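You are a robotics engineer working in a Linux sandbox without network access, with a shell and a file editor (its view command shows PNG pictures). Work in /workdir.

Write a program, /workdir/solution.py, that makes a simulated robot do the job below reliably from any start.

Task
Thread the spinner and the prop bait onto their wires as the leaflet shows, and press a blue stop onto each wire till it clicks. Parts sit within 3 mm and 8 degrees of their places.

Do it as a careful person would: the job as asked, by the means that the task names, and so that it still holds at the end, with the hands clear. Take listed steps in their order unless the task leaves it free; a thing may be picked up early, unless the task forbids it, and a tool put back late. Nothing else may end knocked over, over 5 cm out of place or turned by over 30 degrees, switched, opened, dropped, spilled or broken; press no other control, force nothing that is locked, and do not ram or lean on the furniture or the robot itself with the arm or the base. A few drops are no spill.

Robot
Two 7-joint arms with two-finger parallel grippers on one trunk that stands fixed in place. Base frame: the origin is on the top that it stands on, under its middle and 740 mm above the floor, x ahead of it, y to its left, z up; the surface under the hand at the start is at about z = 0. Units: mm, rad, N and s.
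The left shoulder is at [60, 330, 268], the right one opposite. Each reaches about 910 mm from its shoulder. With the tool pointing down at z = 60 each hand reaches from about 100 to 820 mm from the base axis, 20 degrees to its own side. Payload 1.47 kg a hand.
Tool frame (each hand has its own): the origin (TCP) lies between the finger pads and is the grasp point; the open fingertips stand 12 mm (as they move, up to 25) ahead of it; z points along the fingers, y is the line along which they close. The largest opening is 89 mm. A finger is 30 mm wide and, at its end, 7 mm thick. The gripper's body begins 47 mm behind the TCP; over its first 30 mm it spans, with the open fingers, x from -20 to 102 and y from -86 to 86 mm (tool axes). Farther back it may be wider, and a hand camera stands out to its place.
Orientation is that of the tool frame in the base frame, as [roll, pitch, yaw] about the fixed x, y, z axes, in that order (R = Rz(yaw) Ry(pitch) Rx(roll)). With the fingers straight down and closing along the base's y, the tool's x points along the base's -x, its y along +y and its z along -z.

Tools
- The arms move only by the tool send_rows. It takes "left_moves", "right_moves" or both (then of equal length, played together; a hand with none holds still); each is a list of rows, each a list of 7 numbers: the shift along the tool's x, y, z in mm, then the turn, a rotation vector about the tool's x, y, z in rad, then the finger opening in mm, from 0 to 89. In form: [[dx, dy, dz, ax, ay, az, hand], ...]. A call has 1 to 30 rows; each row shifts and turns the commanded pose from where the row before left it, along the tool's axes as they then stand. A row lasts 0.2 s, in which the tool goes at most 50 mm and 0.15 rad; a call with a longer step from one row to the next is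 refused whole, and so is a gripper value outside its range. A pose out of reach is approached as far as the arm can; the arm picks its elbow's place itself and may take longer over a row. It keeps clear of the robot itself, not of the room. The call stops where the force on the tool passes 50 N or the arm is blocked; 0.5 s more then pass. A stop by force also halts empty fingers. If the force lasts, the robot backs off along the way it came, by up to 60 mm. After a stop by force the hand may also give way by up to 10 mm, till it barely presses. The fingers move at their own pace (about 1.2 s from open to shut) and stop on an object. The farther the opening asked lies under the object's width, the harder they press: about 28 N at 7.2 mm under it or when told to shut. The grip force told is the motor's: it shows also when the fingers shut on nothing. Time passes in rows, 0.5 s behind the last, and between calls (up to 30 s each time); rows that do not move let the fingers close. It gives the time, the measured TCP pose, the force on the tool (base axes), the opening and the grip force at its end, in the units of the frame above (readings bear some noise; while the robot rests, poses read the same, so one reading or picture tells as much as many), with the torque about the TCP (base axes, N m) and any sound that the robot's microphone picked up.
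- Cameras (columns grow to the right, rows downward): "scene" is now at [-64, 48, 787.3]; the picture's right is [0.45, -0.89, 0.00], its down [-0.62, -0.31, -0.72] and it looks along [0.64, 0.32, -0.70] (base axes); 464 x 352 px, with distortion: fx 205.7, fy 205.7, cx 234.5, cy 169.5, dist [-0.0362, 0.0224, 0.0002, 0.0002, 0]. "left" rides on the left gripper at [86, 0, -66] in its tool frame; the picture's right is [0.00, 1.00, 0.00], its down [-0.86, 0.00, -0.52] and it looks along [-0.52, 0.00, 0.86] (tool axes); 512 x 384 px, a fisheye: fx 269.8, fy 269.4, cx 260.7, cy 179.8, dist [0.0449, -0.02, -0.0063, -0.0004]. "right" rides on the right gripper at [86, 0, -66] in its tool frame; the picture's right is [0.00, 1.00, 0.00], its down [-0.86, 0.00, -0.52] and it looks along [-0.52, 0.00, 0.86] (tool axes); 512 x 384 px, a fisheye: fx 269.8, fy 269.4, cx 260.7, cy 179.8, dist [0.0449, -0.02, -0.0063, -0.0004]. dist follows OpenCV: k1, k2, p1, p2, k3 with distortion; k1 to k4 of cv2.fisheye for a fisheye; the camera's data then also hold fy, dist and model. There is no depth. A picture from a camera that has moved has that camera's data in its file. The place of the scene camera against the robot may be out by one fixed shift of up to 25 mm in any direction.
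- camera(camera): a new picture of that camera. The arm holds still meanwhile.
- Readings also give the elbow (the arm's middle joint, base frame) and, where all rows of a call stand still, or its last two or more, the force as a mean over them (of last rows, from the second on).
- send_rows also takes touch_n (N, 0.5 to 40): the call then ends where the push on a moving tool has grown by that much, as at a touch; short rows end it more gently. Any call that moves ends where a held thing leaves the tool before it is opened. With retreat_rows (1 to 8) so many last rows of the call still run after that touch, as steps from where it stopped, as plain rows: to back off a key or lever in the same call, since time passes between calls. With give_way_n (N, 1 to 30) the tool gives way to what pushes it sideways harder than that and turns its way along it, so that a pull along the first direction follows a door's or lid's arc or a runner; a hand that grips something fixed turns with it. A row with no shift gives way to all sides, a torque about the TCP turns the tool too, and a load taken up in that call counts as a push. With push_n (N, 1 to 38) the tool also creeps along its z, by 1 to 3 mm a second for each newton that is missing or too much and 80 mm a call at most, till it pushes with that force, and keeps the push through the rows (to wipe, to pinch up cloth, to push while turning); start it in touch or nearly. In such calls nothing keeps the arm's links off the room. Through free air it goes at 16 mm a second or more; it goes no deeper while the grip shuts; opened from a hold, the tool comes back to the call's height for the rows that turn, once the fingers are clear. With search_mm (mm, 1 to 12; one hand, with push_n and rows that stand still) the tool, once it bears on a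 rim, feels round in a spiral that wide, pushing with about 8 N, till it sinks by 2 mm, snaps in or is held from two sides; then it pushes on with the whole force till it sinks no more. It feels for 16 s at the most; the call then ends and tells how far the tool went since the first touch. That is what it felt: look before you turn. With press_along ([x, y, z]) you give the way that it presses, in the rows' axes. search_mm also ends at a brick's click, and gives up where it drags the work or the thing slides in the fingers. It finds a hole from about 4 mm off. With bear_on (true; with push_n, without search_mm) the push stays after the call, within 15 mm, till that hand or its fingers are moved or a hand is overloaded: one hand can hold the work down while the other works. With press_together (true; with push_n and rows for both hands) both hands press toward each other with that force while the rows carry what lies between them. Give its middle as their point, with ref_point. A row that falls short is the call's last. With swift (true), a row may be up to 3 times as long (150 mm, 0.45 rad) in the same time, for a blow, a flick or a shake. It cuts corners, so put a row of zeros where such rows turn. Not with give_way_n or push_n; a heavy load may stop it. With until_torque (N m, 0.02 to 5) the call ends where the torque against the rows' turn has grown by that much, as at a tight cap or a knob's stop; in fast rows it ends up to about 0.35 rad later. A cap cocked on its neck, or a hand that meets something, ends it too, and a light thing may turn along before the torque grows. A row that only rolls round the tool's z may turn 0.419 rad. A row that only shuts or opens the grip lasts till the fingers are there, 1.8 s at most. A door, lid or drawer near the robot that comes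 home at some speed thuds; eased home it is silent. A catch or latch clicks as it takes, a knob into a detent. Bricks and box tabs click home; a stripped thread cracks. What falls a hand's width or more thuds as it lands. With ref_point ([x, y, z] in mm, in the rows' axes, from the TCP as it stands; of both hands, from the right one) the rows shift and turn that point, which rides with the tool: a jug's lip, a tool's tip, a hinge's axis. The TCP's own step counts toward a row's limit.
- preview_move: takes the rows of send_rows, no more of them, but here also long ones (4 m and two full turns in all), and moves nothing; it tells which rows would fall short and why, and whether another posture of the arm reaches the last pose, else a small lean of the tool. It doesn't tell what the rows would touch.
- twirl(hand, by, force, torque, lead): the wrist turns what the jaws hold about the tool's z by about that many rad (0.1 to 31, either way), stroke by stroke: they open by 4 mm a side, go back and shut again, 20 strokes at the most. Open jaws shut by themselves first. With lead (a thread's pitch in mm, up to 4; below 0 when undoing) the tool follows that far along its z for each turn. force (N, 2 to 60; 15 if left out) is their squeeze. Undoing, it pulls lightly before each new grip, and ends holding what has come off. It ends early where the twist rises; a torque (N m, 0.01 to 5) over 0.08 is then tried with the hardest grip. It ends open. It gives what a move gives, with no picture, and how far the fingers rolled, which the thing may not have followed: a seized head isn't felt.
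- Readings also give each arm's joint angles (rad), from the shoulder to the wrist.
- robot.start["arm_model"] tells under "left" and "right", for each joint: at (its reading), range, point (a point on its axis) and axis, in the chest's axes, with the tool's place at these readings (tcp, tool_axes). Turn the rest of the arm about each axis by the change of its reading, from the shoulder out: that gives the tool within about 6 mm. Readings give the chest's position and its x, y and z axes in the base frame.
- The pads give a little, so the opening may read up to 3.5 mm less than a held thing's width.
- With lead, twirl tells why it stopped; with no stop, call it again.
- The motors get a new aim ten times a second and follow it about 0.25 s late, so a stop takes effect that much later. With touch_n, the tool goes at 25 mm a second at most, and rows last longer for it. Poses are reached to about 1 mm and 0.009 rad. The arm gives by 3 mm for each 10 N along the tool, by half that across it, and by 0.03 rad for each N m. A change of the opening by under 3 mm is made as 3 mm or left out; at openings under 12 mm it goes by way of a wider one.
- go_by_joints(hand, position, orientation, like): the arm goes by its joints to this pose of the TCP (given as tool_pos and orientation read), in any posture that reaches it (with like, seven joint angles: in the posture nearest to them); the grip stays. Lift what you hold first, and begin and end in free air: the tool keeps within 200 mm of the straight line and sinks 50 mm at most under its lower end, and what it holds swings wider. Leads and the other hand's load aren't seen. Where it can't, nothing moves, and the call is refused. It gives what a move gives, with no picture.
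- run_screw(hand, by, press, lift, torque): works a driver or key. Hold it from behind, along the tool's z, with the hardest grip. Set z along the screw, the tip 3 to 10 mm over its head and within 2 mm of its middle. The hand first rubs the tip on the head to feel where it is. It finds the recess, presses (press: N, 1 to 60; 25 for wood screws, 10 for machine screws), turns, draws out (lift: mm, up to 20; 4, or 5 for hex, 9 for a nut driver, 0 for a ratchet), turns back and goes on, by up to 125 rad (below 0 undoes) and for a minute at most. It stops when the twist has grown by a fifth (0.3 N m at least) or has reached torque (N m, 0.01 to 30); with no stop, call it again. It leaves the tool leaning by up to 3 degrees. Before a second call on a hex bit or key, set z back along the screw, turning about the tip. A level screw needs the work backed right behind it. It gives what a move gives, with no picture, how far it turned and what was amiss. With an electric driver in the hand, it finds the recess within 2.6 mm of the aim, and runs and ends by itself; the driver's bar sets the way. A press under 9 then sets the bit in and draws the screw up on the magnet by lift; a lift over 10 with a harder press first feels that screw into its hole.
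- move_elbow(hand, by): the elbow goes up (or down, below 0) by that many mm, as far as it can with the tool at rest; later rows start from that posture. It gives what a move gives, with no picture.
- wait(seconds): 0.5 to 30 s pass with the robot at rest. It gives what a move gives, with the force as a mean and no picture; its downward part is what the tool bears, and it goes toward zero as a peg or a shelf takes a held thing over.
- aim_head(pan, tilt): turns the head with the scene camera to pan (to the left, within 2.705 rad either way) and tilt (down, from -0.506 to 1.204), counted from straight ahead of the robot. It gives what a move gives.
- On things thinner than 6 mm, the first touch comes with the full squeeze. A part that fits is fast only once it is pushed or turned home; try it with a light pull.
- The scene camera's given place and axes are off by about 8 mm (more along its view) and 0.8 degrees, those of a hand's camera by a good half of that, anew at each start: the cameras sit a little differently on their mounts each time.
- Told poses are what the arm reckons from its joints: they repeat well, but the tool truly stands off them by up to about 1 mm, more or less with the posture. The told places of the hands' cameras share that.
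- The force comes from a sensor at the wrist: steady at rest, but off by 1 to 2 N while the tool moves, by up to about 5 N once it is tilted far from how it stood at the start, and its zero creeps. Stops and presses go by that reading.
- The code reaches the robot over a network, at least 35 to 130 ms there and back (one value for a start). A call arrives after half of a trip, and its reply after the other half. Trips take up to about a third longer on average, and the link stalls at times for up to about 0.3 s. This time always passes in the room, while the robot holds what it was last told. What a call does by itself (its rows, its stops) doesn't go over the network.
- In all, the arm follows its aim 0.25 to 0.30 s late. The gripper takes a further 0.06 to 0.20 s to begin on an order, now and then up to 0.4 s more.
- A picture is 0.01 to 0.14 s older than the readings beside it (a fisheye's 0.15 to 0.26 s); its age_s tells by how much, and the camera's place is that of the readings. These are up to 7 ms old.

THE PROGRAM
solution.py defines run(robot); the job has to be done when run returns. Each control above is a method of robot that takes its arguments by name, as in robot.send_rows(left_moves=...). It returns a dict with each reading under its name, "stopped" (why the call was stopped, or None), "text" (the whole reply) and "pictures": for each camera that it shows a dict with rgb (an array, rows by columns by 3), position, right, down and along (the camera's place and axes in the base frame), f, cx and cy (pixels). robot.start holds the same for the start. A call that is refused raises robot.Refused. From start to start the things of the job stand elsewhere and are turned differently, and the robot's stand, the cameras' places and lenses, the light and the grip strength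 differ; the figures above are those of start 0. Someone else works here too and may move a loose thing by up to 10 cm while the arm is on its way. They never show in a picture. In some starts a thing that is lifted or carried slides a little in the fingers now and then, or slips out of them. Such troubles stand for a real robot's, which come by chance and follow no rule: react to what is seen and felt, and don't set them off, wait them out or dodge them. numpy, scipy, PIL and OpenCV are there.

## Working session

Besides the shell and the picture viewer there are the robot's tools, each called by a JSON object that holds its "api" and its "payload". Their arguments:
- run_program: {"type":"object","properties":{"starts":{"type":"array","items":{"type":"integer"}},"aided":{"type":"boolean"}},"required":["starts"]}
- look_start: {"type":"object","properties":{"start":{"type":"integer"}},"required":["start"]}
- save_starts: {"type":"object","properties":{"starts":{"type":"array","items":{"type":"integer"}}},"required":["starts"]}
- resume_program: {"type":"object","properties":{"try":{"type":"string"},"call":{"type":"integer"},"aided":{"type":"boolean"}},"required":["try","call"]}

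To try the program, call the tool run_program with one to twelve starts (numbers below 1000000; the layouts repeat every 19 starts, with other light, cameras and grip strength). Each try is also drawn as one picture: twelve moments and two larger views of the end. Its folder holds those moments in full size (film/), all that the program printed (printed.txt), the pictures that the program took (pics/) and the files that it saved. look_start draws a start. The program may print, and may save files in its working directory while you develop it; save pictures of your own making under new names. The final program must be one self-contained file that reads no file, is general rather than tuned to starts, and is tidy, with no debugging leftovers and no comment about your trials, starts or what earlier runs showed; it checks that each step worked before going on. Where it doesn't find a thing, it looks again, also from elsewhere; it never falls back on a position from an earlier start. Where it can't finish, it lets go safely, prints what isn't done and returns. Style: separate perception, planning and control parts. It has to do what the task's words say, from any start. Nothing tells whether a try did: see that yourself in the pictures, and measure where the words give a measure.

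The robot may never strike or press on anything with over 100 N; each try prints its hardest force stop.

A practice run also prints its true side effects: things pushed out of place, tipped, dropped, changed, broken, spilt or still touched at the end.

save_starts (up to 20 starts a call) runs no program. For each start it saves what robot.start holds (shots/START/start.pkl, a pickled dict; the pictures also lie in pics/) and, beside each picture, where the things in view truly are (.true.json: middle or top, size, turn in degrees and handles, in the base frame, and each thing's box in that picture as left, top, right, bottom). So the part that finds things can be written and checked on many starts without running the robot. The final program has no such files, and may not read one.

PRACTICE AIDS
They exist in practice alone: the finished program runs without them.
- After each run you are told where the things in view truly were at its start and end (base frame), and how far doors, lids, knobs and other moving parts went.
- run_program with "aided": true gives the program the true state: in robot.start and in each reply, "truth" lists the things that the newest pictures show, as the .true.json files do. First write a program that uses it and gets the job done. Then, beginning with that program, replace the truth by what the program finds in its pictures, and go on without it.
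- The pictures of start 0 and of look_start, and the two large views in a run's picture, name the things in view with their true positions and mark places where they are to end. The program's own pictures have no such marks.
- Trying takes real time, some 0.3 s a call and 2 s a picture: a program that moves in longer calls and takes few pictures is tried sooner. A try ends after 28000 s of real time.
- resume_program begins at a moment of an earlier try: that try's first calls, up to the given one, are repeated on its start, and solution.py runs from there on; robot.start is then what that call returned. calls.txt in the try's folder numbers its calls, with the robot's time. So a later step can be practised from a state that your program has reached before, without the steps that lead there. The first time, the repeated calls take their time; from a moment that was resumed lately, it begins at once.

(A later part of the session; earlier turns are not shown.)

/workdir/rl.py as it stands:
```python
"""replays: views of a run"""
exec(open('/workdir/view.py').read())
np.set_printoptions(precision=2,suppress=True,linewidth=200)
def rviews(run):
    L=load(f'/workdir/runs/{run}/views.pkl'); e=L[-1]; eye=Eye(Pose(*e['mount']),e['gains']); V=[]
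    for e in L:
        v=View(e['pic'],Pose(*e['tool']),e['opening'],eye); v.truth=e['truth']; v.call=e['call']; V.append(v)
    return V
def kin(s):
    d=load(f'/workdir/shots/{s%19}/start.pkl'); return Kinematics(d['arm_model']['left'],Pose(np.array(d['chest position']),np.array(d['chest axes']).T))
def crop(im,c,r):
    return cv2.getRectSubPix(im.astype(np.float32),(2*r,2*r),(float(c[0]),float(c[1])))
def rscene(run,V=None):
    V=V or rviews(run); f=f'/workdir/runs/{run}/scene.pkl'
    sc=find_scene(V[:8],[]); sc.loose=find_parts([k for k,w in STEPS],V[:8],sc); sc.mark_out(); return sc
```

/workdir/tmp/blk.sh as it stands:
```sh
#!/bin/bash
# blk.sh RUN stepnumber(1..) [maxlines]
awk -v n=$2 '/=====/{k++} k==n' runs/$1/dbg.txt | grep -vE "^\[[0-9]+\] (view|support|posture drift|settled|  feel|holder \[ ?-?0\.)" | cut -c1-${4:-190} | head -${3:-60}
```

{"api": "run_program", "payload": {"starts": [7,6,12,2,3,5,9,14,15,18], "aided": true}}

```text
start 7: the program ran to its end; ended at 557 s after 325 calls; force stops 0; side effects: none; picture: runs/023_start7/film.png
truly, at the start (base frame, mm): wire holder middle [644.0, 282.0, 88.0], turned -143.0 degrees; lure skirt middle [886.0, 525.0, 14.0], turned 127.0 degrees; bullet weight middle [673.0, 518.0, 26.0], turned 86.0 degrees; red bead middle [567.0, 358.0, 7.0], turned -68.0 degrees; spinner blade middle [620.0, 646.0, 6.0], turned 152.0 degrees; white bead middle [594.0, 437.0, 7.0], turned 144.0 degrees; lure propeller middle [382.0, 267.0, 26.0], turned -144.0 degrees; white bead middle [748.0, 650.0, 7.0], turned -2.0 degrees; striped lure body middle [505.0, 308.0, 24.0], turned -173.0 degrees; red bead middle [430.0, 458.0, 7.0], turned 166.0 degrees; lure head middle [749.0,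 439.0, 25.0], turned -167.0 degrees; lure propeller middle [419.0, 216.0, 26.0], turned -144.0 degrees; wire stop middle [792.0, 491.0, 19.0], turned 33.0 degrees; wire stop middle [450.0, 363.0, 7.0], turned -172.0 degrees; blue t-shirt middle [241.0, 24.0, 30.0], its own corners (two of the hem, then the upper outer ends) [[345.0, 79.0, 3.0], [204.0, 67.0, 2.0], [205.0, 47.0, 14.0], [321.0, -2.0, 1.0]], the middle of its top edge [176.0, -1.0, 5.0], 19% lying open; lure parts board middle [402.0, 240.0, 14.0], turned -144.0 degrees
truly, at the end (base frame, mm): wire holder middle [644.0, 282.0, 88.0], turned -143.0 degrees; lure skirt middle [732.0, 268.0, 19.0], turned 40.0 degrees; bullet weight middle [673.0, 518.0, 26.0], turned 86.0 degrees; red bead middle [567.0, 358.0, 7.0], turned -68.0 degrees; spinner blade middle [620.0, 646.0, 6.0], turned 152.0 degrees; white bead middle [594.0, 437.0, 7.0], turned 144.0 degrees; lure propeller middle [382.0, 267.0, 26.0], turned -144.0 degrees; white bead middle [748.0, 650.0, 7.0], turned -2.0 degrees; striped lure body middle [505.0, 308.0, 24.0], turned -173.0 degrees; red bead middle [430.0, 458.0, 7.0], turned 166.0 degrees; lure head middle [749.0, 439.0, 25.0], turned -167.0 degrees; lure propeller middle [604.0, 252.0, 46.0], turned -143.0 degrees; wire stop middle [792.0, 491.0, 19.0], turned 33.0 degrees; wire stop middle [450.0, 363.0, 7.0], turned -172.0 degrees; lure parts board middle [750.0, 519.0, 21.0], turned -134.0 degrees; leaflet middle [777.0, 163.0, 133.0], turned -135.0 degrees
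Not done: skirt on the spinner, white bead on the prop bait, bullet weight on the spinner, striped body on the prop bait, red bead on the spinner, red bead on the prop bait, spinner blade on the spinner, head on the prop bait, white bead on the spinner, propeller on the prop bait, stop on the spinner, stop on the prop bait. Stopped because the hand finds no way to take the part.

start 6: the program ran to its end; ended at 1441 s after 951 calls; force stops 0; side effects: none; picture: runs/023_start6/film.png
truly, at the start (base frame, mm): wire holder middle [607.0, 323.0, 88.0], turned -13.0 degrees; lure skirt middle [811.0, 375.0, 21.0], turned 62.0 degrees; bullet weight middle [653.0, 563.0, 26.0], turned -174.0 degrees; red bead middle [431.0, 317.0, 7.0], turned -160.0 degrees; spinner blade middle [520.0, 527.0, 6.0], turned 130.0 degrees; white bead middle [296.0, 228.0, 7.0], turned 52.0 degrees; lure propeller middle [417.0, 233.0, 26.0], turned -133.0 degrees; white bead middle [830.0, 502.0, 7.0], turned -95.0 degrees; striped lure body middle [527.0, 258.0, 11.0], turned -43.0 degrees; red bead middle [735.0, 531.0, 19.0], turned 63.0 degrees; lure head middle [599.0, 614.0, 13.0], turned -43.0 degrees; lure propeller middle [463.0, 189.0, 26.0], turned -133.0 degrees; wire stop middle [536.0, 241.0, 7.0], turned -21.0 degrees; wire stop middle [463.0, 460.0, 7.0], turned -117.0 degrees; blue t-shirt middle [241.0, 24.0, 30.0], its own corners (two of the hem, then the upper outer ends) [[345.0, 79.0, 3.0], [204.0, 67.0, 2.0], [205.0, 47.0, 14.0], [321.0, -2.0, 1.0]], the middle of its top edge [176.0, -1.0, 5.0], 19% lying open; lure parts board middle [441.0, 210.0, 14.0], turned -133.0 degrees
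truly, at the end (base frame, mm): wire holder middle [607.0, 323.0, 88.0], turned -13.0 degrees; lure skirt middle [559.0, 334.0, 61.0], turned 46.0 degrees; bullet weight middle [558.0, 335.0, 95.0], turned 158.0 degrees; red bead middle [656.0, 312.0, 121.0], turned 172.0 degrees; spinner blade middle [571.0, 331.0, 121.0], turned -15.0 degrees; white bead middle [656.0, 312.0, 59.0], turned 141.0 degrees; lure propeller middle [656.0, 311.0, 159.0], turned 167.0 degrees; white bead middle [558.0, 334.0, 144.0], turned -60.0 degrees; striped lure body middle [656.0, 312.0, 90.0], turned 17.0 degrees; red bead middle [559.0, 334.0, 116.0], turned 90.0 degrees; lure head middle [656.0, 311.0, 140.0], turned -11.0 degrees; lure propeller middle [656.0, 312.0, 46.0], turned -148.0 degrees; wire stop middle [656.0, 312.0, 176.0], turned 89.0 degrees; wire stop middle [558.0, 334.0, 162.0], turned -139.0 degrees; leaflet middle [777.0, 163.0, 133.0], turned -135.0 degrees; lure parts board middle [714.0, 502.0, 21.0], turned -135.0 degrees
Both lures are threaded, and both stops clicked.

start 12: the program ran to its end; ended at 1211 s after 815 calls; force stops 0; side effects: none; picture: runs/023_start12/film.png
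truly, at the start (base frame, mm): wire holder middle [619.0, 322.0, 88.0], turned -135.0 degrees; lure skirt middle [559.0, 503.0, 21.0], turned 50.0 degrees; bullet weight middle [759.0, 583.0, 14.0], turned -58.0 degrees; red bead middle [528.0, 428.0, 7.0], turned 173.0 degrees; spinner blade middle [547.0, 354.0, 6.0], turned 54.0 degrees; white bead middle [395.0, 169.0, 19.0], turned -61.0 degrees; lure propeller middle [395.0, 272.0, 26.0], turned -146.0 degrees; white bead middle [867.0, 425.0, 7.0], turned 25.0 degrees; striped lure body middle [340.0, 319.0, 36.0], turned 59.0 degrees; red bead middle [494.0, 543.0, 7.0], turned -154.0 degrees; lure head middle [640.0, 217.0, 13.0], turned 175.0 degrees; lure propeller middle [429.0, 220.0, 26.0], turned -146.0 degrees; wire stop middle [751.0, 383.0, 19.0], turned -174.0 degrees; wire stop middle [327.0, 220.0, 6.0], turned -178.0 degrees; blue t-shirt middle [241.0, 24.0, 30.0], its own corners (two of the hem, then the upper outer ends) [[345.0, 79.0, 3.0], [204.0, 67.0, 2.0], [205.0, 47.0, 14.0], [321.0, -2.0, 1.0]], the middle of its top edge [176.0, -1.0, 5.0], 19% lying open; lure parts board middle [413.0, 245.0, 14.0], turned -146.0 degrees
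truly, at the end (base frame, mm): wire holder middle [619.0, 322.0, 88.0], turned -135.0 degrees; lure skirt middle [654.0, 357.0, 61.0], turned 27.0 degrees; bullet weight middle [655.0, 357.0, 95.0], turned -70.0 degrees; red bead middle [584.0, 286.0, 121.0], turned 146.0 degrees; spinner blade middle [645.0, 347.0, 121.0], turned -134.0 degrees; white bead middle [584.0, 286.0, 59.0], turned -42.0 degrees; lure propeller middle [584.0, 286.0, 159.0], turned -134.0 degrees; white bead middle [654.0, 357.0, 144.0], turned 120.0 degrees; striped lure body middle [583.0, 286.0, 90.0], turned 57.0 degrees; red bead middle [654.0, 357.0, 116.0], turned -164.0 degrees; lure head middle [584.0, 286.0, 140.0], turned -138.0 degrees; lure propeller middle [584.0, 286.0, 46.0], turned -135.0 degrees; wire stop middle [654.0, 357.0, 162.0], turned -159.0 degrees; wire stop middle [584.0, 286.0, 176.0], turned -93.0 degrees; leaflet middle [777.0, 163.0, 133.0], turned -135.0 degrees; lure parts board middle [413.0, 245.0, 14.0], turned -146.0 degrees
Both lures are threaded, and both stops clicked.

start 2: the program ran to its end; ended at 1018 s after 648 calls; force stops 0; side effects: none; picture: runs/023_start2/film.png
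truly, at the start (base frame, mm): wire holder middle [611.0, 316.0, 88.0], turned -109.0 degrees; lure skirt middle [741.0, 652.0, 21.0], turned 29.0 degrees; bullet weight middle [426.0, 367.0, 14.0], turned 96.0 degrees; red bead middle [422.0, 141.0, 19.0], turned 120.0 degrees; spinner blade middle [850.0, 518.0, 6.0], turned -54.0 degrees; white bead middle [470.0, 223.0, 19.0], turned 30.0 degrees; lure propeller middle [381.0, 252.0, 26.0], turned -142.0 degrees; white bead middle [521.0, 417.0, 7.0], turned -89.0 degrees; striped lure body middle [325.0, 293.0, 36.0], turned -105.0 degrees; red bead middle [704.0, 617.0, 19.0], turned 32.0 degrees; lure head middle [439.0, 474.0, 13.0], turned 61.0 degrees; lure propeller middle [419.0, 202.0, 26.0], turned -142.0 degrees; wire stop middle [348.0, 334.0, 19.0], turned -21.0 degrees; lure parts board middle [401.0, 226.0, 14.0], turned -142.0 degrees; blue t-shirt middle [241.0, 24.0, 30.0], its own corners (two of the hem, then the upper outer ends) [[345.0, 79.0, 3.0], [204.0, 67.0, 2.0], [205.0, 47.0, 14.0], [321.0, -2.0, 1.0]], the middle of its top edge [176.0, -1.0, 5.0], 19% lying open; leaflet middle [777.0, 163.0, 133.0], turned -135.0 degrees
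truly, at the end (base frame, mm): wire holder middle [611.0, 316.0, 88.0], turned -109.0 degrees; lure skirt middle [627.0, 363.0, 61.0], turned 25.0 degrees; bullet weight middle [627.0, 363.0, 95.0], turned 92.0 degrees; red bead middle [595.0, 269.0, 121.0], turned 132.0 degrees; spinner blade middle [624.0, 351.0, 121.0], turned -107.0 degrees; white bead middle [628.0, 363.0, 144.0], turned 56.0 degrees; lure propeller middle [595.0, 269.0, 159.0], turned -109.0 degrees; white bead middle [594.0, 269.0, 59.0], turned -54.0 degrees; striped lure body middle [594.0, 269.0, 90.0], turned -94.0 degrees; red bead middle [627.0, 363.0, 116.0], turned 36.0 degrees; lure head middle [595.0, 269.0, 140.0], turned 69.0 degrees; lure propeller middle [594.0, 269.0, 46.0], turned -109.0 degrees; wire stop middle [627.0, 363.0, 162.0], turned 137.0 degrees; wire stop middle [595.0, 269.0, 176.0], turned -33.0 degrees; leaflet middle [777.0, 163.0, 133.0], turned -135.0 degrees; lure parts board middle [401.0, 226.0, 14.0], turned -142.0 degrees
Both lures are threaded, and both stops clicked.

start 3: the program ran to its end; ended at 1192 s after 806 calls; force stops 0; side effects: none; picture: runs/023_start3/film.png
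truly, at the start (base frame, mm): wire holder middle [568.0, 380.0, 88.0], turned 171.0 degrees; lure skirt middle [694.0, 271.0, 21.0], turned -8.0 degrees; bullet weight middle [892.0, 425.0, 14.0], turned 169.0 degrees; red bead middle [689.0, 325.0, 7.0], turned 15.0 degrees; spinner blade middle [807.0, 401.0, 16.0], turned -27.0 degrees; white bead middle [648.0, 215.0, 7.0], turned 39.0 degrees; lure propeller middle [371.0, 269.0, 26.0], turned -122.0 degrees; white bead middle [716.0, 353.0, 7.0], turned 9.0 degrees; striped lure body middle [338.0, 286.0, 36.0], turned 142.0 degrees; red bead middle [610.0, 580.0, 7.0], turned 158.0 degrees; lure head middle [838.0, 521.0, 13.0], turned 152.0 degrees; lure propeller middle [425.0, 236.0, 26.0], turned -122.0 degrees; wire stop middle [620.0, 661.0, 7.0], turned -17.0 degrees; wire stop middle [612.0, 227.0, 7.0], turned 93.0 degrees; blue t-shirt middle [241.0, 24.0, 30.0], its own corners (two of the hem, then the upper outer ends) [[345.0, 79.0, 3.0], [204.0, 67.0, 2.0], [205.0, 47.0, 14.0], [321.0, -2.0, 1.0]], the middle of its top edge [176.0, -1.0, 5.0], 19% lying open; lure parts board middle [399.0, 252.0, 14.0], turned -122.0 degrees
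truly, at the end (base frame, mm): wire holder middle [568.0, 380.0, 88.0], turned 171.0 degrees; lure skirt middle [617.0, 373.0, 61.0], turned -34.0 degrees; bullet weight middle [618.0, 372.0, 95.0], turned 162.0 degrees; red bead middle [519.0, 387.0, 121.0], turned -26.0 degrees; spinner blade middle [605.0, 374.0, 121.0], turned 172.0 degrees; white bead middle [519.0, 387.0, 59.0], turned 36.0 degrees; lure propeller middle [519.0, 387.0, 159.0], turned 172.0 degrees; white bead middle [618.0, 373.0, 144.0], turned -24.0 degrees; striped lure body middle [519.0, 388.0, 90.0], turned 164.0 degrees; red bead middle [618.0, 373.0, 116.0], turned -156.0 degrees; lure head middle [519.0, 387.0, 140.0], turned 175.0 degrees; lure propeller middle [519.0, 388.0, 46.0], turned 175.0 degrees; wire stop middle [519.0, 387.0, 176.0], turned -7.0 degrees; wire stop middle [618.0, 372.0, 162.0], turned 86.0 degrees; lure parts board middle [399.0, 252.0, 14.0], turned -122.0 degrees; lure parts board middle [723.0, 479.0, 21.0], turned -135.0 degrees
Both lures are threaded, and both stops clicked.

start 5: the program ran to its end; ended at 1050 s after 694 calls; force stops 0; side effects: wire stop0 on the floor; picture: runs/023_start5/film.png
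truly, at the start (base frame, mm): wire holder middle [590.0, 292.0, 88.0], turned -32.0 degrees; lure skirt middle [569.0, 438.0, 21.0], turned -130.0 degrees; bullet weight middle [541.0, 517.0, 14.0], turned 86.0 degrees; red bead middle [322.0, 199.0, 7.0], turned 114.0 degrees; spinner blade middle [750.0, 478.0, 18.0], turned -80.0 degrees; white bead middle [460.0, 334.0, 7.0], turned -92.0 degrees; lure propeller middle [415.0, 250.0, 26.0], turned -135.0 degrees; white bead middle [712.0, 300.0, 7.0], turned -74.0 degrees; striped lure body middle [470.0, 383.0, 24.0], turned 38.0 degrees; red bead middle [736.0, 432.0, 24.0], turned -62.0 degrees; lure head middle [844.0, 425.0, 13.0], turned 56.0 degrees; lure propeller middle [460.0, 205.0, 26.0], turned -135.0 degrees; wire stop middle [638.0, 628.0, 19.0], turned -116.0 degrees; wire stop middle [476.0, 73.0, 7.0], turned -7.0 degrees; lure parts board middle [438.0, 226.0, 14.0], turned -135.0 degrees; blue t-shirt middle [241.0, 24.0, 30.0], its own corners (two of the hem, then the upper outer ends) [[345.0, 79.0, 3.0], [204.0, 67.0, 2.0], [205.0, 47.0, 14.0], [321.0, -2.0, 1.0]], the middle of its top edge [176.0, -1.0, 5.0], 19% lying open
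truly, at the end (base frame, mm): wire holder middle [590.0, 292.0, 88.0], turned -32.0 degrees; lure skirt middle [548.0, 317.0, 61.0], turned -114.0 degrees; bullet weight middle [548.0, 318.0, 95.0], turned 71.0 degrees; red bead middle [548.0, 318.0, 116.0], turned 138.0 degrees; spinner blade middle [573.0, 603.0, 8.0], turned 167.0 degrees; white bead middle [460.0, 334.0, 7.0], turned -92.0 degrees; lure propeller middle [415.0, 250.0, 26.0], turned -135.0 degrees; white bead middle [633.0, 266.0, 59.0], turned -45.0 degrees; striped lure body middle [633.0, 266.0, 90.0], turned 134.0 degrees; red bead middle [633.0, 265.0, 121.0], turned 26.0 degrees; lure head middle [844.0, 425.0, 13.0], turned 56.0 degrees; lure propeller middle [633.0, 266.0, 46.0], turned -165.0 degrees; wire stop middle [476.0, 73.0, 7.0], turned -7.0 degrees; thumb nut middle [794.0, 684.0, 20.0], turned -135.0 degrees; lure parts board middle [546.0, 464.0, 29.0], turned -171.0 degrees; thumb nut middle [835.0, 643.0, 20.0], turned -135.0 degrees
Not done: spinner blade on the spinner, head on the prop bait, white bead on the spinner, propeller on the prop bait, stop on the spinner, stop on the prop bait. Stopped because the hand finds no way to take the part.

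start 9: the program ran to its end; ended at 1241 s after 804 calls; force stops 0; side effects: none; picture: runs/023_start9/film.png
truly, at the start (base frame, mm): wire holder middle [586.0, 325.0, 88.0], turned -13.0 degrees; lure skirt middle [770.0, 371.0, 21.0], turned 152.0 degrees; bullet weight middle [739.0, 461.0, 26.0], turned 86.0 degrees; red bead middle [351.0, 197.0, 7.0], turned -152.0 degrees; spinner blade middle [411.0, 379.0, 6.0], turned -168.0 degrees; white bead middle [503.0, 245.0, 19.0], turned -152.0 degrees; lure propeller middle [415.0, 250.0, 26.0], turned -135.0 degrees; white bead middle [809.0, 474.0, 19.0], turned 78.0 degrees; striped lure body middle [409.0, 143.0, 24.0], turned -167.0 degrees; red bead middle [769.0, 576.0, 7.0], turned 123.0 degrees; lure head middle [690.0, 682.0, 13.0], turned -109.0 degrees; lure propeller middle [460.0, 205.0, 26.0], turned -135.0 degrees; wire stop middle [618.0, 660.0, 7.0], turned -24.0 degrees; wire stop middle [284.0, 312.0, 7.0], turned 113.0 degrees; blue t-shirt middle [241.0, 24.0, 30.0], its own corners (two of the hem, then the upper outer ends) [[345.0, 79.0, 3.0], [204.0, 67.0, 2.0], [205.0, 47.0, 14.0], [321.0, -2.0, 1.0]], the middle of its top edge [176.0, -1.0, 5.0], 19% lying open; lure parts board middle [438.0, 226.0, 14.0], turned -135.0 degrees
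truly, at the end (base frame, mm): wire holder middle [586.0, 325.0, 88.0], turned -13.0 degrees; lure skirt middle [537.0, 336.0, 61.0], turned 149.0 degrees; bullet weight middle [537.0, 337.0, 95.0], turned 87.0 degrees; red bead middle [635.0, 314.0, 121.0], turned -59.0 degrees; spinner blade middle [550.0, 334.0, 121.0], turned -12.0 degrees; white bead middle [537.0, 336.0, 144.0], turned -137.0 degrees; lure propeller middle [635.0, 314.0, 159.0], turned 168.0 degrees; white bead middle [635.0, 314.0, 59.0], turned 78.0 degrees; striped lure body middle [634.0, 314.0, 90.0], turned -145.0 degrees; red bead middle [537.0, 336.0, 116.0], turned 95.0 degrees; lure head middle [635.0, 314.0, 140.0], turned 169.0 degrees; lure propeller middle [634.0, 315.0, 46.0], turned -146.0 degrees; wire stop middle [537.0, 336.0, 162.0], turned -37.0 degrees; wire stop middle [634.0, 314.0, 176.0], turned 131.0 degrees; leaflet middle [785.0, 187.0, 133.0], turned -136.0 degrees; lure parts board middle [698.0, 504.0, 21.0], turned -128.0 degrees
Both lures are threaded, and both stops clicked.

start 14: the program ran to its end; ended at 970 s after 639 calls; force stops 0; side effects: none; picture: runs/023_start14/film.png
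truly, at the start (base frame, mm): wire holder middle [627.0, 329.0, 88.0], turned -126.0 degrees; lure skirt middle [553.0, 493.0, 21.0], turned -139.0 degrees; bullet weight middle [659.0, 544.0, 26.0], turned -75.0 degrees; red bead middle [598.0, 482.0, 7.0], turned -124.0 degrees; spinner blade middle [558.0, 402.0, 6.0], turned -72.0 degrees; white bead middle [450.0, 48.0, 7.0], turned 30.0 degrees; lure propeller middle [415.0, 234.0, 26.0], turned -141.0 degrees; white bead middle [631.0, 208.0, 7.0], turned -38.0 degrees; striped lure body middle [308.0, 303.0, 24.0], turned 141.0 degrees; red bead middle [492.0, 297.0, 7.0], turned 129.0 degrees; lure head middle [798.0, 370.0, 13.0], turned 33.0 degrees; lure propeller middle [455.0, 185.0, 26.0], turned -141.0 degrees; wire stop middle [767.0, 501.0, 19.0], turned -114.0 degrees; wire stop middle [498.0, 370.0, 7.0], turned 53.0 degrees; blue t-shirt middle [241.0, 24.0, 30.0], its own corners (two of the hem, then the upper outer ends) [[345.0, 79.0, 3.0], [204.0, 67.0, 2.0], [205.0, 47.0, 14.0], [321.0, -2.0, 1.0]], the middle of its top edge [176.0, -1.0, 5.0], 19% lying open; lure parts board middle [436.0, 208.0, 14.0], turned -141.0 degrees
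truly, at the end (base frame, mm): wire holder middle [627.0, 329.0, 88.0], turned -126.0 degrees; lure skirt middle [657.0, 370.0, 61.0], turned 178.0 degrees; bullet weight middle [658.0, 370.0, 95.0], turned -91.0 degrees; red bead middle [657.0, 370.0, 116.0], turned -168.0 degrees; spinner blade middle [650.0, 359.0, 121.0], turned -124.0 degrees; white bead middle [657.0, 370.0, 144.0], turned 97.0 degrees; lure propeller middle [598.0, 290.0, 159.0], turned 53.0 degrees; white bead middle [598.0, 289.0, 59.0], turned -36.0 degrees; striped lure body middle [598.0, 290.0, 90.0], turned 136.0 degrees; red bead middle [598.0, 290.0, 121.0], turned 138.0 degrees; lure head middle [598.0, 290.0, 140.0], turned 54.0 degrees; lure propeller middle [598.0, 289.0, 46.0], turned -126.0 degrees; wire stop middle [598.0, 289.0, 176.0], turned -119.0 degrees; wire stop middle [657.0, 370.0, 162.0], turned 62.0 degrees; leaflet middle [777.0, 163.0, 133.0], turned -135.0 degrees; lure parts board middle [436.0, 208.0, 14.0], turned -141.0 degrees
Both lures are threaded, and both stops clicked.

start 15: the program ran to its end; ended at 973 s after 654 calls; force stops 0; side effects: none; picture: runs/023_start15/film.png
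truly, at the start (base frame, mm): wire holder middle [641.0, 393.0, 88.0], turned 135.0 degrees; lure skirt middle [833.0, 400.0, 21.0], turned -67.0 degrees; bullet weight middle [547.0, 394.0, 14.0], turned -106.0 degrees; red bead middle [395.0, 147.0, 7.0], turned 102.0 degrees; spinner blade middle [521.0, 539.0, 6.0], turned 78.0 degrees; white bead middle [564.0, 356.0, 7.0], turned -99.0 degrees; lure propeller middle [443.0, 250.0, 26.0], turned -140.0 degrees; white bead middle [661.0, 283.0, 7.0], turned 11.0 degrees; striped lure body middle [537.0, 225.0, 36.0], turned -42.0 degrees; red bead middle [827.0, 555.0, 7.0], turned 97.0 degrees; lure head middle [867.0, 448.0, 13.0], turned -71.0 degrees; lure propeller middle [484.0, 202.0, 26.0], turned -140.0 degrees; wire stop middle [511.0, 336.0, 7.0], turned -153.0 degrees; wire stop middle [456.0, 397.0, 7.0], turned -22.0 degrees; lure parts board middle [464.0, 225.0, 14.0], turned -140.0 degrees; blue t-shirt middle [241.0, 24.0, 30.0], its own corners (two of the hem, then the upper outer ends) [[345.0, 79.0, 3.0], [204.0, 67.0, 2.0], [205.0, 47.0, 14.0], [321.0, -2.0, 1.0]], the middle of its top edge [176.0, -1.0, 5.0], 19% lying open
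truly, at the end (base frame, mm): wire holder middle [641.0, 393.0, 88.0], turned 135.0 degrees; lure skirt middle [677.0, 358.0, 61.0], turned -61.0 degrees; bullet weight middle [676.0, 358.0, 95.0], turned -89.0 degrees; red bead middle [605.0, 428.0, 121.0], turned 134.0 degrees; spinner blade middle [667.0, 367.0, 121.0], turned 134.0 degrees; white bead middle [676.0, 358.0, 144.0], turned -146.0 degrees; lure propeller middle [605.0, 429.0, 159.0], turned 136.0 degrees; white bead middle [605.0, 428.0, 59.0], turned -19.0 degrees; striped lure body middle [605.0, 428.0, 90.0], turned -49.0 degrees; red bead middle [676.0, 358.0, 116.0], turned 91.0 degrees; lure head middle [605.0, 428.0, 140.0], turned -53.0 degrees; lure propeller middle [605.0, 428.0, 46.0], turned 137.0 degrees; wire stop middle [676.0, 358.0, 162.0], turned -120.0 degrees; wire stop middle [605.0, 428.0, 176.0], turned -35.0 degrees; lure parts board middle [714.0, 502.0, 21.0], turned -135.0 degrees; leaflet middle [777.0, 163.0, 133.0], turned -135.0 degrees
Both lures are threaded, and both stops clicked.

start 18: the program ran to its end; ended at 429 s after 254 calls; force stops 0; side effects: none; picture: runs/023_start18/film.png
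truly, at the start (base frame, mm): wire holder middle [642.0, 316.0, 88.0], turned -135.0 degrees; lure skirt middle [887.0, 501.0, 21.0], turned -23.0 degrees; bullet weight middle [410.0, 467.0, 14.0], turned 126.0 degrees; red bead middle [426.0, 106.0, 7.0], turned -67.0 degrees; spinner blade middle [638.0, 505.0, 11.0], turned 79.0 degrees; white bead middle [480.0, 247.0, 19.0], turned 14.0 degrees; lure propeller middle [434.0, 247.0, 26.0], turned -130.0 degrees; white bead middle [654.0, 670.0, 7.0], turned 114.0 degrees; striped lure body middle [595.0, 414.0, 24.0], turned -63.0 degrees; red bead middle [762.0, 503.0, 19.0], turned 163.0 degrees; lure head middle [524.0, 404.0, 13.0], turned -106.0 degrees; lure propeller middle [482.0, 206.0, 26.0], turned -130.0 degrees; wire stop middle [549.0, 530.0, 7.0], turned -143.0 degrees; wire stop middle [357.0, 266.0, 19.0], turned -6.0 degrees; lure parts board middle [459.0, 225.0, 14.0], turned -130.0 degrees; leaflet middle [753.0, 158.0, 133.0], turned -134.0 degrees
truly, at the end (base frame, mm): wire holder middle [642.0, 316.0, 88.0], turned -135.0 degrees; lure skirt middle [683.0, 349.0, 176.0], turned -108.0 degrees; bullet weight middle [410.0, 467.0, 14.0], turned 126.0 degrees; red bead middle [426.0, 106.0, 7.0], turned -67.0 degrees; spinner blade middle [638.0, 505.0, 11.0], turned 79.0 degrees; white bead middle [480.0, 247.0, 19.0], turned 14.0 degrees; lure propeller middle [434.0, 247.0, 26.0], turned -130.0 degrees; white bead middle [654.0, 670.0, 7.0], turned 114.0 degrees; striped lure body middle [595.0, 414.0, 24.0], turned -63.0 degrees; red bead middle [762.0, 503.0, 19.0], turned 163.0 degrees; lure head middle [524.0, 404.0, 13.0], turned -106.0 degrees; lure propeller middle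 [607.0, 281.0, 46.0], turned -133.0 degrees; wire stop middle [549.0, 530.0, 7.0], turned -143.0 degrees; wire stop middle [357.0, 266.0, 19.0], turned -6.0 degrees; lure parts board middle [459.0, 225.0, 14.0], turned -130.0 degrees; blue t-shirt middle [241.0, 24.0, 30.0], its own corners (two of the hem, then the upper outer ends) [[345.0, 79.0, 3.0], [204.0, 67.0, 2.0], [205.0, 47.0, 14.0], [321.0, -2.0, 1.0]], the middle of its top edge [176.0, -1.0, 5.0], 19% lying open
Not done: skirt on the spinner, white bead on the prop bait, bullet weight on the spinner, striped body on the prop bait, red bead on the spinner, red bead on the prop bait, spinner blade on the spinner, head on the prop bait, white bead on the spinner, propeller on the prop bait, stop on the spinner, stop on the prop bait. Stopped because the part was not found.
```

```bash
cd /workdir; bash tmp/blk.sh 023_start7 2 90 200; echo ------; bash tmp/blk.sh 023_start18 2 90 200
```

```text
[65] ===== skirt spinner 119.8
[65] look for skirt []
[88] mount [3.3 2.4 1.8] [-3.2  0.6  1.1] holder [643.1 282.6   0. ] -143.3 boards 2 True True
[88] [('head', [748.0, 439.0, 25.0], 1.0), ('red bead', [566.0, 358.0, 7.0], 1.0), ('red bead', [429.0, 458.0, 7.0], 1.0), ('striped body', [504.0, 309.0, 24.0], 1.0), ('bullet weight', [672.0, 518.0,
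[108] mount [3.3 2.4 1.8] [-3.2  0.6  1.1] holder [643.2 282.    0. ] -143.2 boards 2 True True
[108] [('skirt', [886.0, 527.0, 13.0], 0.0), ('head', [748.0, 439.0, 25.0], 1.0), ('red bead', [429.0, 458.0, 7.0], 1.0), ('spinner blade', [619.0, 646.0, 7.0], 0.9), ('red bead', [566.0, 358.0, 7.0],
[108] no grasp [886.4 527.1  12.8] [0.8 0.6 0. ]
[125] again skirt [887.2 527.1  13. ] [0.8 0.6 0.2] 1.27 4
[125] grasp [887.2 527.1  15.9] az 6 lean 48 Lt 122 pad [-4.   0.  16.9] z 19 SHIFT op 48.99257884840697 [-0.3  0.9  0.2  1.   0.   0.4 -0.2]
[132] again skirt [887.1 527.1  13. ] [0.8 0.6 0.2] 1.28 6
[136] closed 12.9 [-0.2 -0.2  1. ]
[138] in hand -1.0 score 41 next 38
[138] low way down [array([879.3, 521.8,  89.1]), array([525.7, 502.2,  86.6]), array([525.7, 502.2,  54.6])]
[141] set down [527.7 506.4  12.1] [ 0.9  0.5 -0. ]
[143] no grasp [527.7 506.4  12.1] [ 0.9  0.5 -0. ]
[179] again skirt [525.9 505.    9.2] [ 1.   0.1 -0.2] 1.29 6
[179] grasp [525.9 505.   10.2] az 6 lean -9 Lt 90 pad [-4.   0.  21.8] z 36  op 28.4 [-0.2  0.3 -0.2  1.5  0.   1.5 -0.2]
[187] again skirt [525.7 505.1   9.5] [ 1.   0.1 -0.1] 1.29 8
[191] closed 8.4 [0.1 0.1 0.3]
[193] in hand -0.2 score 91 next 60
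[193] thread plan -39 -165 40.0 [-0.1 -0.2 -0.1  2.4  1.1  0.7 -1.7]
[193] low way [array([554.7, 508.3,  67.7]), array([558.2, 400.6,  85.9]), array([559.9, 346.4,  95.1]), array([559.9, 346.4, 261.3])]
[197] in hand 0.2 score 163 next 118
[202] heard thud
[202] SLIPPED 0.0 [666.4 327.1 212.8] stopped in row 8 (left hand): the held thing left the tool; the commanded pose is now the measured one
[217] on wire skirt -143
[217] shows 281 0.0 -0.18
[231] on wire skirt -143
[231] shows 281 0.0 -0.21
[245] look for skirt [(array([727.4, 272.3,  11.2]), array([-0.7,  0.7, -0.1]))]
[245] no grasp [727.4 272.3  11.2] [-0.7  0.7 -0.1]
[275] again skirt [728.6 272.1  21.1] [-0.6  0.7 -0.4] 1.09 5
[275] grasp [728.6 272.1  21.1] az 157 lean 0 Lt 113 pad [-7.5  0.  16.9] z 19 SHIFT op 49.236062371474254 [ 0.2  0.8 -0.3  0.8  0.2  1.6  2.8]
[285] again skirt [729.  271.6  20.4] [-0.6  0.7 -0.4] 1.05 7
[288] touched [0.1 0.7 3.1] [-0.8  0.6  0.1]
[289] MISSED 48.6
[291] no grasp [729.  271.6  20.4] [-0.6  0.7 -0.4]
[324] again skirt [732.5 268.   13.8] [-0.1  0.3 -1. ] 1.21 5
[324] no grasp [732.5 268.   13.8] [-0.1  0.3 -1. ]
[325] real time 747
------
[64] ===== skirt spinner 118.5
[64] grasp [887.1 502.   21. ] az 12 lean 46 Lt 46 pad [-7.5  0.  17.4] z 36  op 28.4 [-0.2  0.9 -0.   1.   0.   0.5 -0. ]
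[73] again skirt [887.2 501.9  23.3] [0. 0. 1.] 1.07 2
[77] closed 16.8 [0.1 0.2 0.2]
[79] in hand -0.4 score 217 next 136
[79] thread plan -19 105 40.0 [-0.  -0.3  0.   2.5  1.   0.3 -1.2]
[79] low way [array([879.7, 500.7,  89.7]), array([695.9, 433.6,  89.7]), array([644.2, 414.7,  89.7]), array([644.2, 414.7, 245.7])]
[83] in hand 0.2 score 413 next 261
[89]   stopped at 159.6 [ 0.1 -0.1 -0.4]
[90] SLIPPED 0.0 [671.1 354.2 216.5] stopped in row 1 (left hand): the force on the tool changed by as much as was asked; the commanded pose now lies on the row's line, as far along as the tool got
[103] on wire skirt -135
[103] shows 289 0.0 -0.24
[117] on wire skirt -135
[117] shows 288 0.0 -0.28
[131] look for skirt []
[154] mount [-1.2  2.8  5.3] [-3.7 12.2  4.4] holder [641.6 316.9   0. ] -135.4 boards 2 True True
[154] [('white bead', [479.0, 248.0, 19.0], 1.0), ('head', [524.0, 404.0, 13.0], 1.0), ('red bead', [762.0, 504.0, 19.0], 1.0), ('red bead', [425.0, 106.0, 7.0], 1.0), ('striped body', [594.0, 414.0, 
[174] mount [-1.2  2.8  5.3] [-3.7 12.2  4.4] holder [641.6 316.5   0. ] -135.5 boards 2 True True
[174] [('white bead', [480.0, 248.0, 19.0], 1.0), ('head', [523.0, 404.0, 13.0], 1.0), ('striped body', [594.0, 414.0, 24.0], 1.0), ('red bead', [762.0, 504.0, 19.0], 1.0), ('red bead', [426.0, 107.0,
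[194] mount [-1.2  2.8  5.3] [-3.7 12.2  4.4] holder [641.3 316.8   0. ] -135.4 boards 2 True True
[194] [('head', [523.0, 405.0, 13.0], 1.0), ('red bead', [762.0, 504.0, 19.0], 1.0), ('white bead', [480.0, 248.0, 19.0], 1.0), ('red bead', [426.0, 107.0, 7.0], 1.0), ('striped body', [594.0, 414.0, 
[194] look for skirt []
[214] mount [-1.2  2.8  5.3] [-3.7 12.2  4.4] holder [641.7 316.8   0. ] -135.3 boards 2 True True
[214] [('white bead', [479.0, 248.0, 19.0], 1.0), ('red bead', [762.0, 504.0, 19.0], 1.0), ('head', [523.0, 404.0, 13.0], 1.0), ('red bead', [425.0, 107.0, 7.0], 1.0), ('striped body', [594.0, 414.0, 
[234] mount [-1.2  2.8  5.3] [-3.7 12.2  4.4] holder [641.7 316.4   0. ] -135.5 boards 2 True True
[234] [('head', [523.0, 404.0, 13.0], 1.0), ('striped body', [594.0, 413.0, 24.0], 1.0), ('white bead', [479.0, 248.0, 19.0], 1.0), ('red bead', [762.0, 504.0, 19.0], 1.0), ('red bead', [426.0, 107.0,
[254] mount [-1.2  2.8  5.3] [-3.7 12.2  4.4] holder [641.7 317.    0. ] -135.5 boards 2 True True
[254] [('head', [523.0, 404.0, 13.0], 1.0), ('red bead', [762.0, 504.0, 19.0], 1.0), ('white bead', [479.0, 248.0, 19.0], 1.0), ('red bead', [426.0, 107.0, 7.0], 1.0), ('white bead', [653.0, 671.0, 7.
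[254] real time 659
```

```bash
cd /workdir && head -8 runs/023_start5/dbg.txt | cut -c1-200; grep -n "mount" -A1 runs/023_start5/dbg.txt | cut -c1-900; bash tmp/blk.sh 023_start5 8 90 200; grep -n "heard\|STOPPED\|touched\|SLIP" runs/023_start5/dbg.txt
```

```text
[0] /workdir/runs/023_start5
[4] view 0
[6] view 1
[8] view 2
[10] view 3
[12] view 4
[14] view 5
[16] view 6
27:[30] mount [ -4.1  -2.8 -10.3] [-2.1  3.5  0. ] holder [589.3 292.5   0. ] -31.8 boards 2 True True
28-[30] [('skirt', [568.0, 438.0, 21.0], 1.0), ('head', [842.0, 425.0, 13.0], 1.0), ('red bead', [735.0, 433.0, 24.0], 1.0), ('striped body', [468.0, 383.0, 24.0], 1.0), ('spinner blade', [749.0, 479.0, 20.0], 0.8), ('white bead', [710.0, 301.0, 7.0], 1.0), ('red bead', [321.0, 200.0, 7.0], 1.0), ('white bead', [458.0, 334.0, 7.0], 1.0), ('bullet weight', [540.0, 517.0, 14.0], 1.0), ('propeller', [414.0, 250.0, 26.0], 1.0), ('propeller', [459.0, 206.0, 26.0], 1.0), ('stop', [475.0, 74.0, 7.0], 1.0), ('stop', [637.0, 629.0, 19.0], 1.0)]
[605] ===== spinner blade spinner 907.4
[605] grasp [748.7 478.6  20. ] az 96 lean 26 Lt 58 pad [-11.4   0.   21.2] z 6  op 24.5 [-0.1  0.9  0.   0.6 -0.5  1.5  1.6]
[614] again spinner blade [759.5 478.6  13.6] [-1.  -0.1 -0.1] 0.04 2
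[614] look for spinner blade [(array([605.5, 452.2,   7.5]), array([-0.3, -0.6,  0.7]))]
[614] no grasp [605.5 452.2   7.5] [-0.3 -0.6  0.7]
[652] again spinner blade [601.3 452.    7.4] [ 0.9 -0.2  0.5] 0.24 6
[652] look for spinner blade [(array([569.7, 600.6,  11.1]), array([ 0.7,  0.5, -0.5]))]
[652] no grasp [569.7 600.6  11.1] [ 0.7  0.5 -0.5]
[693] again spinner blade [570.8 602.4   6.9] [0.4 0.5 0.8] 0.74 6
[693] no grasp [570.8 602.4   7. ] [0.4 0.5 0.8]
[694] real time 1275
203:[313] heard thud, thud
207:[317] SLIPPED 0.0 [495.3 394.  223.7] stopped in row 5 (left hand): the held thing left the tool; the commanded pose is now the measured one
264:[444] heard thud
265:[444] SLIPPED 0.0 [552.7 175.9 215.7] stopped in row 6 (left hand): the held thing left the tool; the commanded pose is now the measured one
296:[515] heard thud
297:[515] SLIPPED 0.0 [596.5 226.9 221. ] stopped in row 4 (left hand): the held thing left the tool; the commanded pose is now the measured one
```

```bash
cd /workdir && sed -n 195,330p runs/023_start5/dbg.txt | grep -v "view\|support\|drift\|settled" | cut -c1-200; cat tmp/drops.py
```

```text
[308] in hand 0.2 score 132 next 90
[308] thread plan -23 15 109.0 [-0.6 -0.5  0.3  2.6  1.1  0.7 -1.5]
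[308] low way [array([726.9, 433.4,  82.2]), array([613.4, 407.1,  71.3]), array([560.1, 394.7,  66.2]), array([560.1, 394.7, 222.2])]
[312] in hand -0.0 score 261 next 161
[312] holder [-0.1 -0.7  0. ] 0.1
[313] heard thud, thud
[315] short 9.8 0.02
[316] thread plan -23 15 109.0 [-0.6 -0.5  0.3  2.6  1.1  0.7 -1.5]
[316] low way None
[317] SLIPPED 0.0 [495.3 394.  223.7] stopped in row 5 (left hand): the held thing left the tool; the commanded pose is now the measured one
[340] look for red bead [(array([485.7, 295.9,   7. ]), array([-0.,  0.,  1.]))]
[340] grasp [321.3 199.9   7. ] az -72 lean 46 Lt 46 pad [-11.3   0.   21.2] z 7  op 28.2 [-0.6 -1.   0.3  2.8  1.1  1.6 -1.9]
[352] again red bead [320.3 199.4   8.7] [-0.  0.  1.] 1.07 2
[358] closed 13.2 [-0.4  0.  -0.1]
[360] in hand 0.4 score 145 next 103
[360] thread plan -43 60 109.0 [-0.6 -0.2  0.2  2.3  1.   1.  -1.8]
[360] low way [array([317.9, 207.4,  65.7]), array([415.4, 297.7,  65.7]), array([455.8, 335. ,  65.7]), array([455.8, 335. , 221.7])]
[364] in hand -0.2 score 277 next 193
[364] holder [-1.  -0.2  0. ] -0.5
[369] enter True [  0.9   0.2 -14.5] [ 0.1 -0.4  0.3]
[372]   feel 4.3
[374] seated -0.6 [-0.3 -0.5  0.7]
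[380] holder [0.4 0.4 0. ] 0.5
[380] on wire red bead -32
[380] shows 115 0.99 1.11
[380] ===== red bead prop bait 585.9
[380] no grasp [485.7 295.9   7. ] [-0.  0.  1.]
[424] again red bead [485.9 295.4   7.9] [-0. -0.  1.] 0.99 6
[424] grasp [485.9 295.4   7. ] az 40 lean 46 Lt 46 pad [-11.3   0.   21.2] z 7  op 28.2 [ 0.3 -0.4  0.   2.5 -1.   0.9  1.7]
[433] again red bead [485.7 295.4   7.9] [-0. -0.  1.] 0.99 8
[437] closed 14.8 [0.2 0.2 0.1]
[439] in hand -0.2 score 152 next 102
[439] thread plan 24 15 114.0 [ 0.2 -0.3  0.   2.5 -1.   0.5  1.4]
[439] low way [array([479.9, 290.4,  65.9]), array([523.7, 223.1,  65.9]), array([553.6, 176.9,  65.9]), array([553.6, 176.9, 221.9])]
[443] in hand -0.0 score 274 next 176
[443] holder [ 0.2 -0.3  0. ] -0.2
[444] heard thud
[444] SLIPPED 0.0 [552.7 175.9 215.7] stopped in row 6 (left hand): the held thing left the tool; the commanded pose is now the measured one
[460] look for red bead [(array([557.3, 179.3,  19. ]), array([-0., -0.,  1.]))]
[460] no grasp [557.3 179.3  19. ] [-0. -0.  1.]
[495] again red bead [557.6 179.1  19.2] [-0.  0.  1.] 1.02 6
[495] grasp [557.6 179.1  19. ] az -17 lean 46 Lt 46 pad [-11.3   0.   21.2] z 7  op 28.2 [ 0.3 -0.2  0.   2.6 -0.   0.   0. ]
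[503] again red bead [557.4 179.1  19.2] [-0.  0.  1.] 1.02 8
[507] closed 13.2 [-0.1  0.2 -0.2]
[509] in hand -5.2 score 125 next 92
[509] thread plan -34 15 129.1578947368421 [ 0.1  0.4 -0.7  1.7 -1.9 -1.   1.4]
[509] low way [array([549.1, 181.9,  76.6]), array([549.1, 181.9,  76.6]), array([560.1, 180.6,  65.4]), array([560.1, 180.6, 221.4])]
[513] in hand -0.0 score 253 next 162
[513] holder [-0.6  0.   0. ] 0.3
[515] heard thud
[515] SLIPPED 0.0 [596.5 226.9 221. ] stopped in row 4 (left hand): the held thing left the tool; the commanded pose is now the measured one
[532] look for red bead [(array([472.2, 217. ,  19. ]), array([ 0., -0.,  1.]))]
[532] no grasp [472.2 217.   19. ] [ 0. -0.  1.]
[571] again red bead [472.5 216.6  19.5] [-0.  0.  1.] 0.98 6
[571] grasp [472.5 216.6  19. ] az 15 lean 46 Lt 46 pad [-11.3   0.   21.2] z 7  op 28.2 [ 0.5 -0.5 -0.1  2.7 -1.   0.6  1.4]
[579] again red bead [472.2 216.7  19.5] [-0.  0.  1.] 0.99 8
[583] closed 13.2 [ 0.1 -0.1  0.8]
[585] in hand 1.2 score 136 next 90
[585] thread plan 28 45 114.0 [ 0.2 -0.4  0.1  2.5 -1.   0.6  1.5]
[585] low way [array([464.4, 214.6,  76.9]), array([472. , 221.6,  75.3]), array([511.7, 258.6,  66.7]), array([511.7, 258.6, 222.7])]
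[589] in hand -0.0 score 266 next 172
[589] holder [ 0.8 -0.   0. ] -0.5
[594] enter True [  0.8   0.5 -14.3] [ 0.  -0.1  0.2]
[597]   feel 3.6
[599] seated -0.5 [-0.2  0.1  1. ]
"""for each drop: where it was let go, where the part came to rest, how the step ended"""
exec(open('/workdir/rl.py').read()); import re
NAME={'propeller':'lure propeller','skirt':'lure skirt','striped body':'striped lure body','head':'lure head','stop':'wire stop'}
for run in sys.argv[1:]:
    L=open(f'runs/{run}/dbg.txt').read().split('\n'); VV=load(f'runs/{run}/views.pkl'); steps=[i for i,l in enumerate(L) if '=====' in l]+[len(L)]
    for a,b in zip(steps,steps[1:]):
        blk=L[a:b]; name=re.search(r'===== (.*) (spinner|prop bait) [\d.]+$',blk[0]).group(1); out=[]; inj=False
        for i,l in enumerate(blk):
            if 'INJECT' in l: inj=True
            if 'SLIPPED' in l:
                p=np.array(re.search(r'SLIPPED \S+ \[(.*?)\]',l).group(1).split(),float); call=int(l[1:l.index(']')])
                before=[t for v in VV if v['call']<call for t in v['truth'] or [] if t['name']==NAME.get(name,name)][-12:]
                vs=[v for v in VV if v['call']>call][:11]; T=[t for v in vs for t in v['truth'] or [] if t['name']==NAME.get(name,name) and t['centre'][2]<42 and all(norm(np.subtract(t['centre'],u['centre']))>2 for u in before)]
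                t=T[0] if T else None
                out.append(f"{'inj' if inj else 'NAT'}@{call} {p.round().astype(int).tolist()}->"+(f"{np.round(t['centre']).astype(int).tolist()} d={round(norm((np.array(t['centre'])-p)[:2]))} tilt {t.get('tilt')}" if t else '?')); inj=False
        f=[l for l in blk if 'FAILED' in l]
        if out or f: print(run[4:],name,'|',' ; '.join(out),'|',f[0][f[0].index('FAILED')+12:][:90] if f else 'ok',b-a)
```

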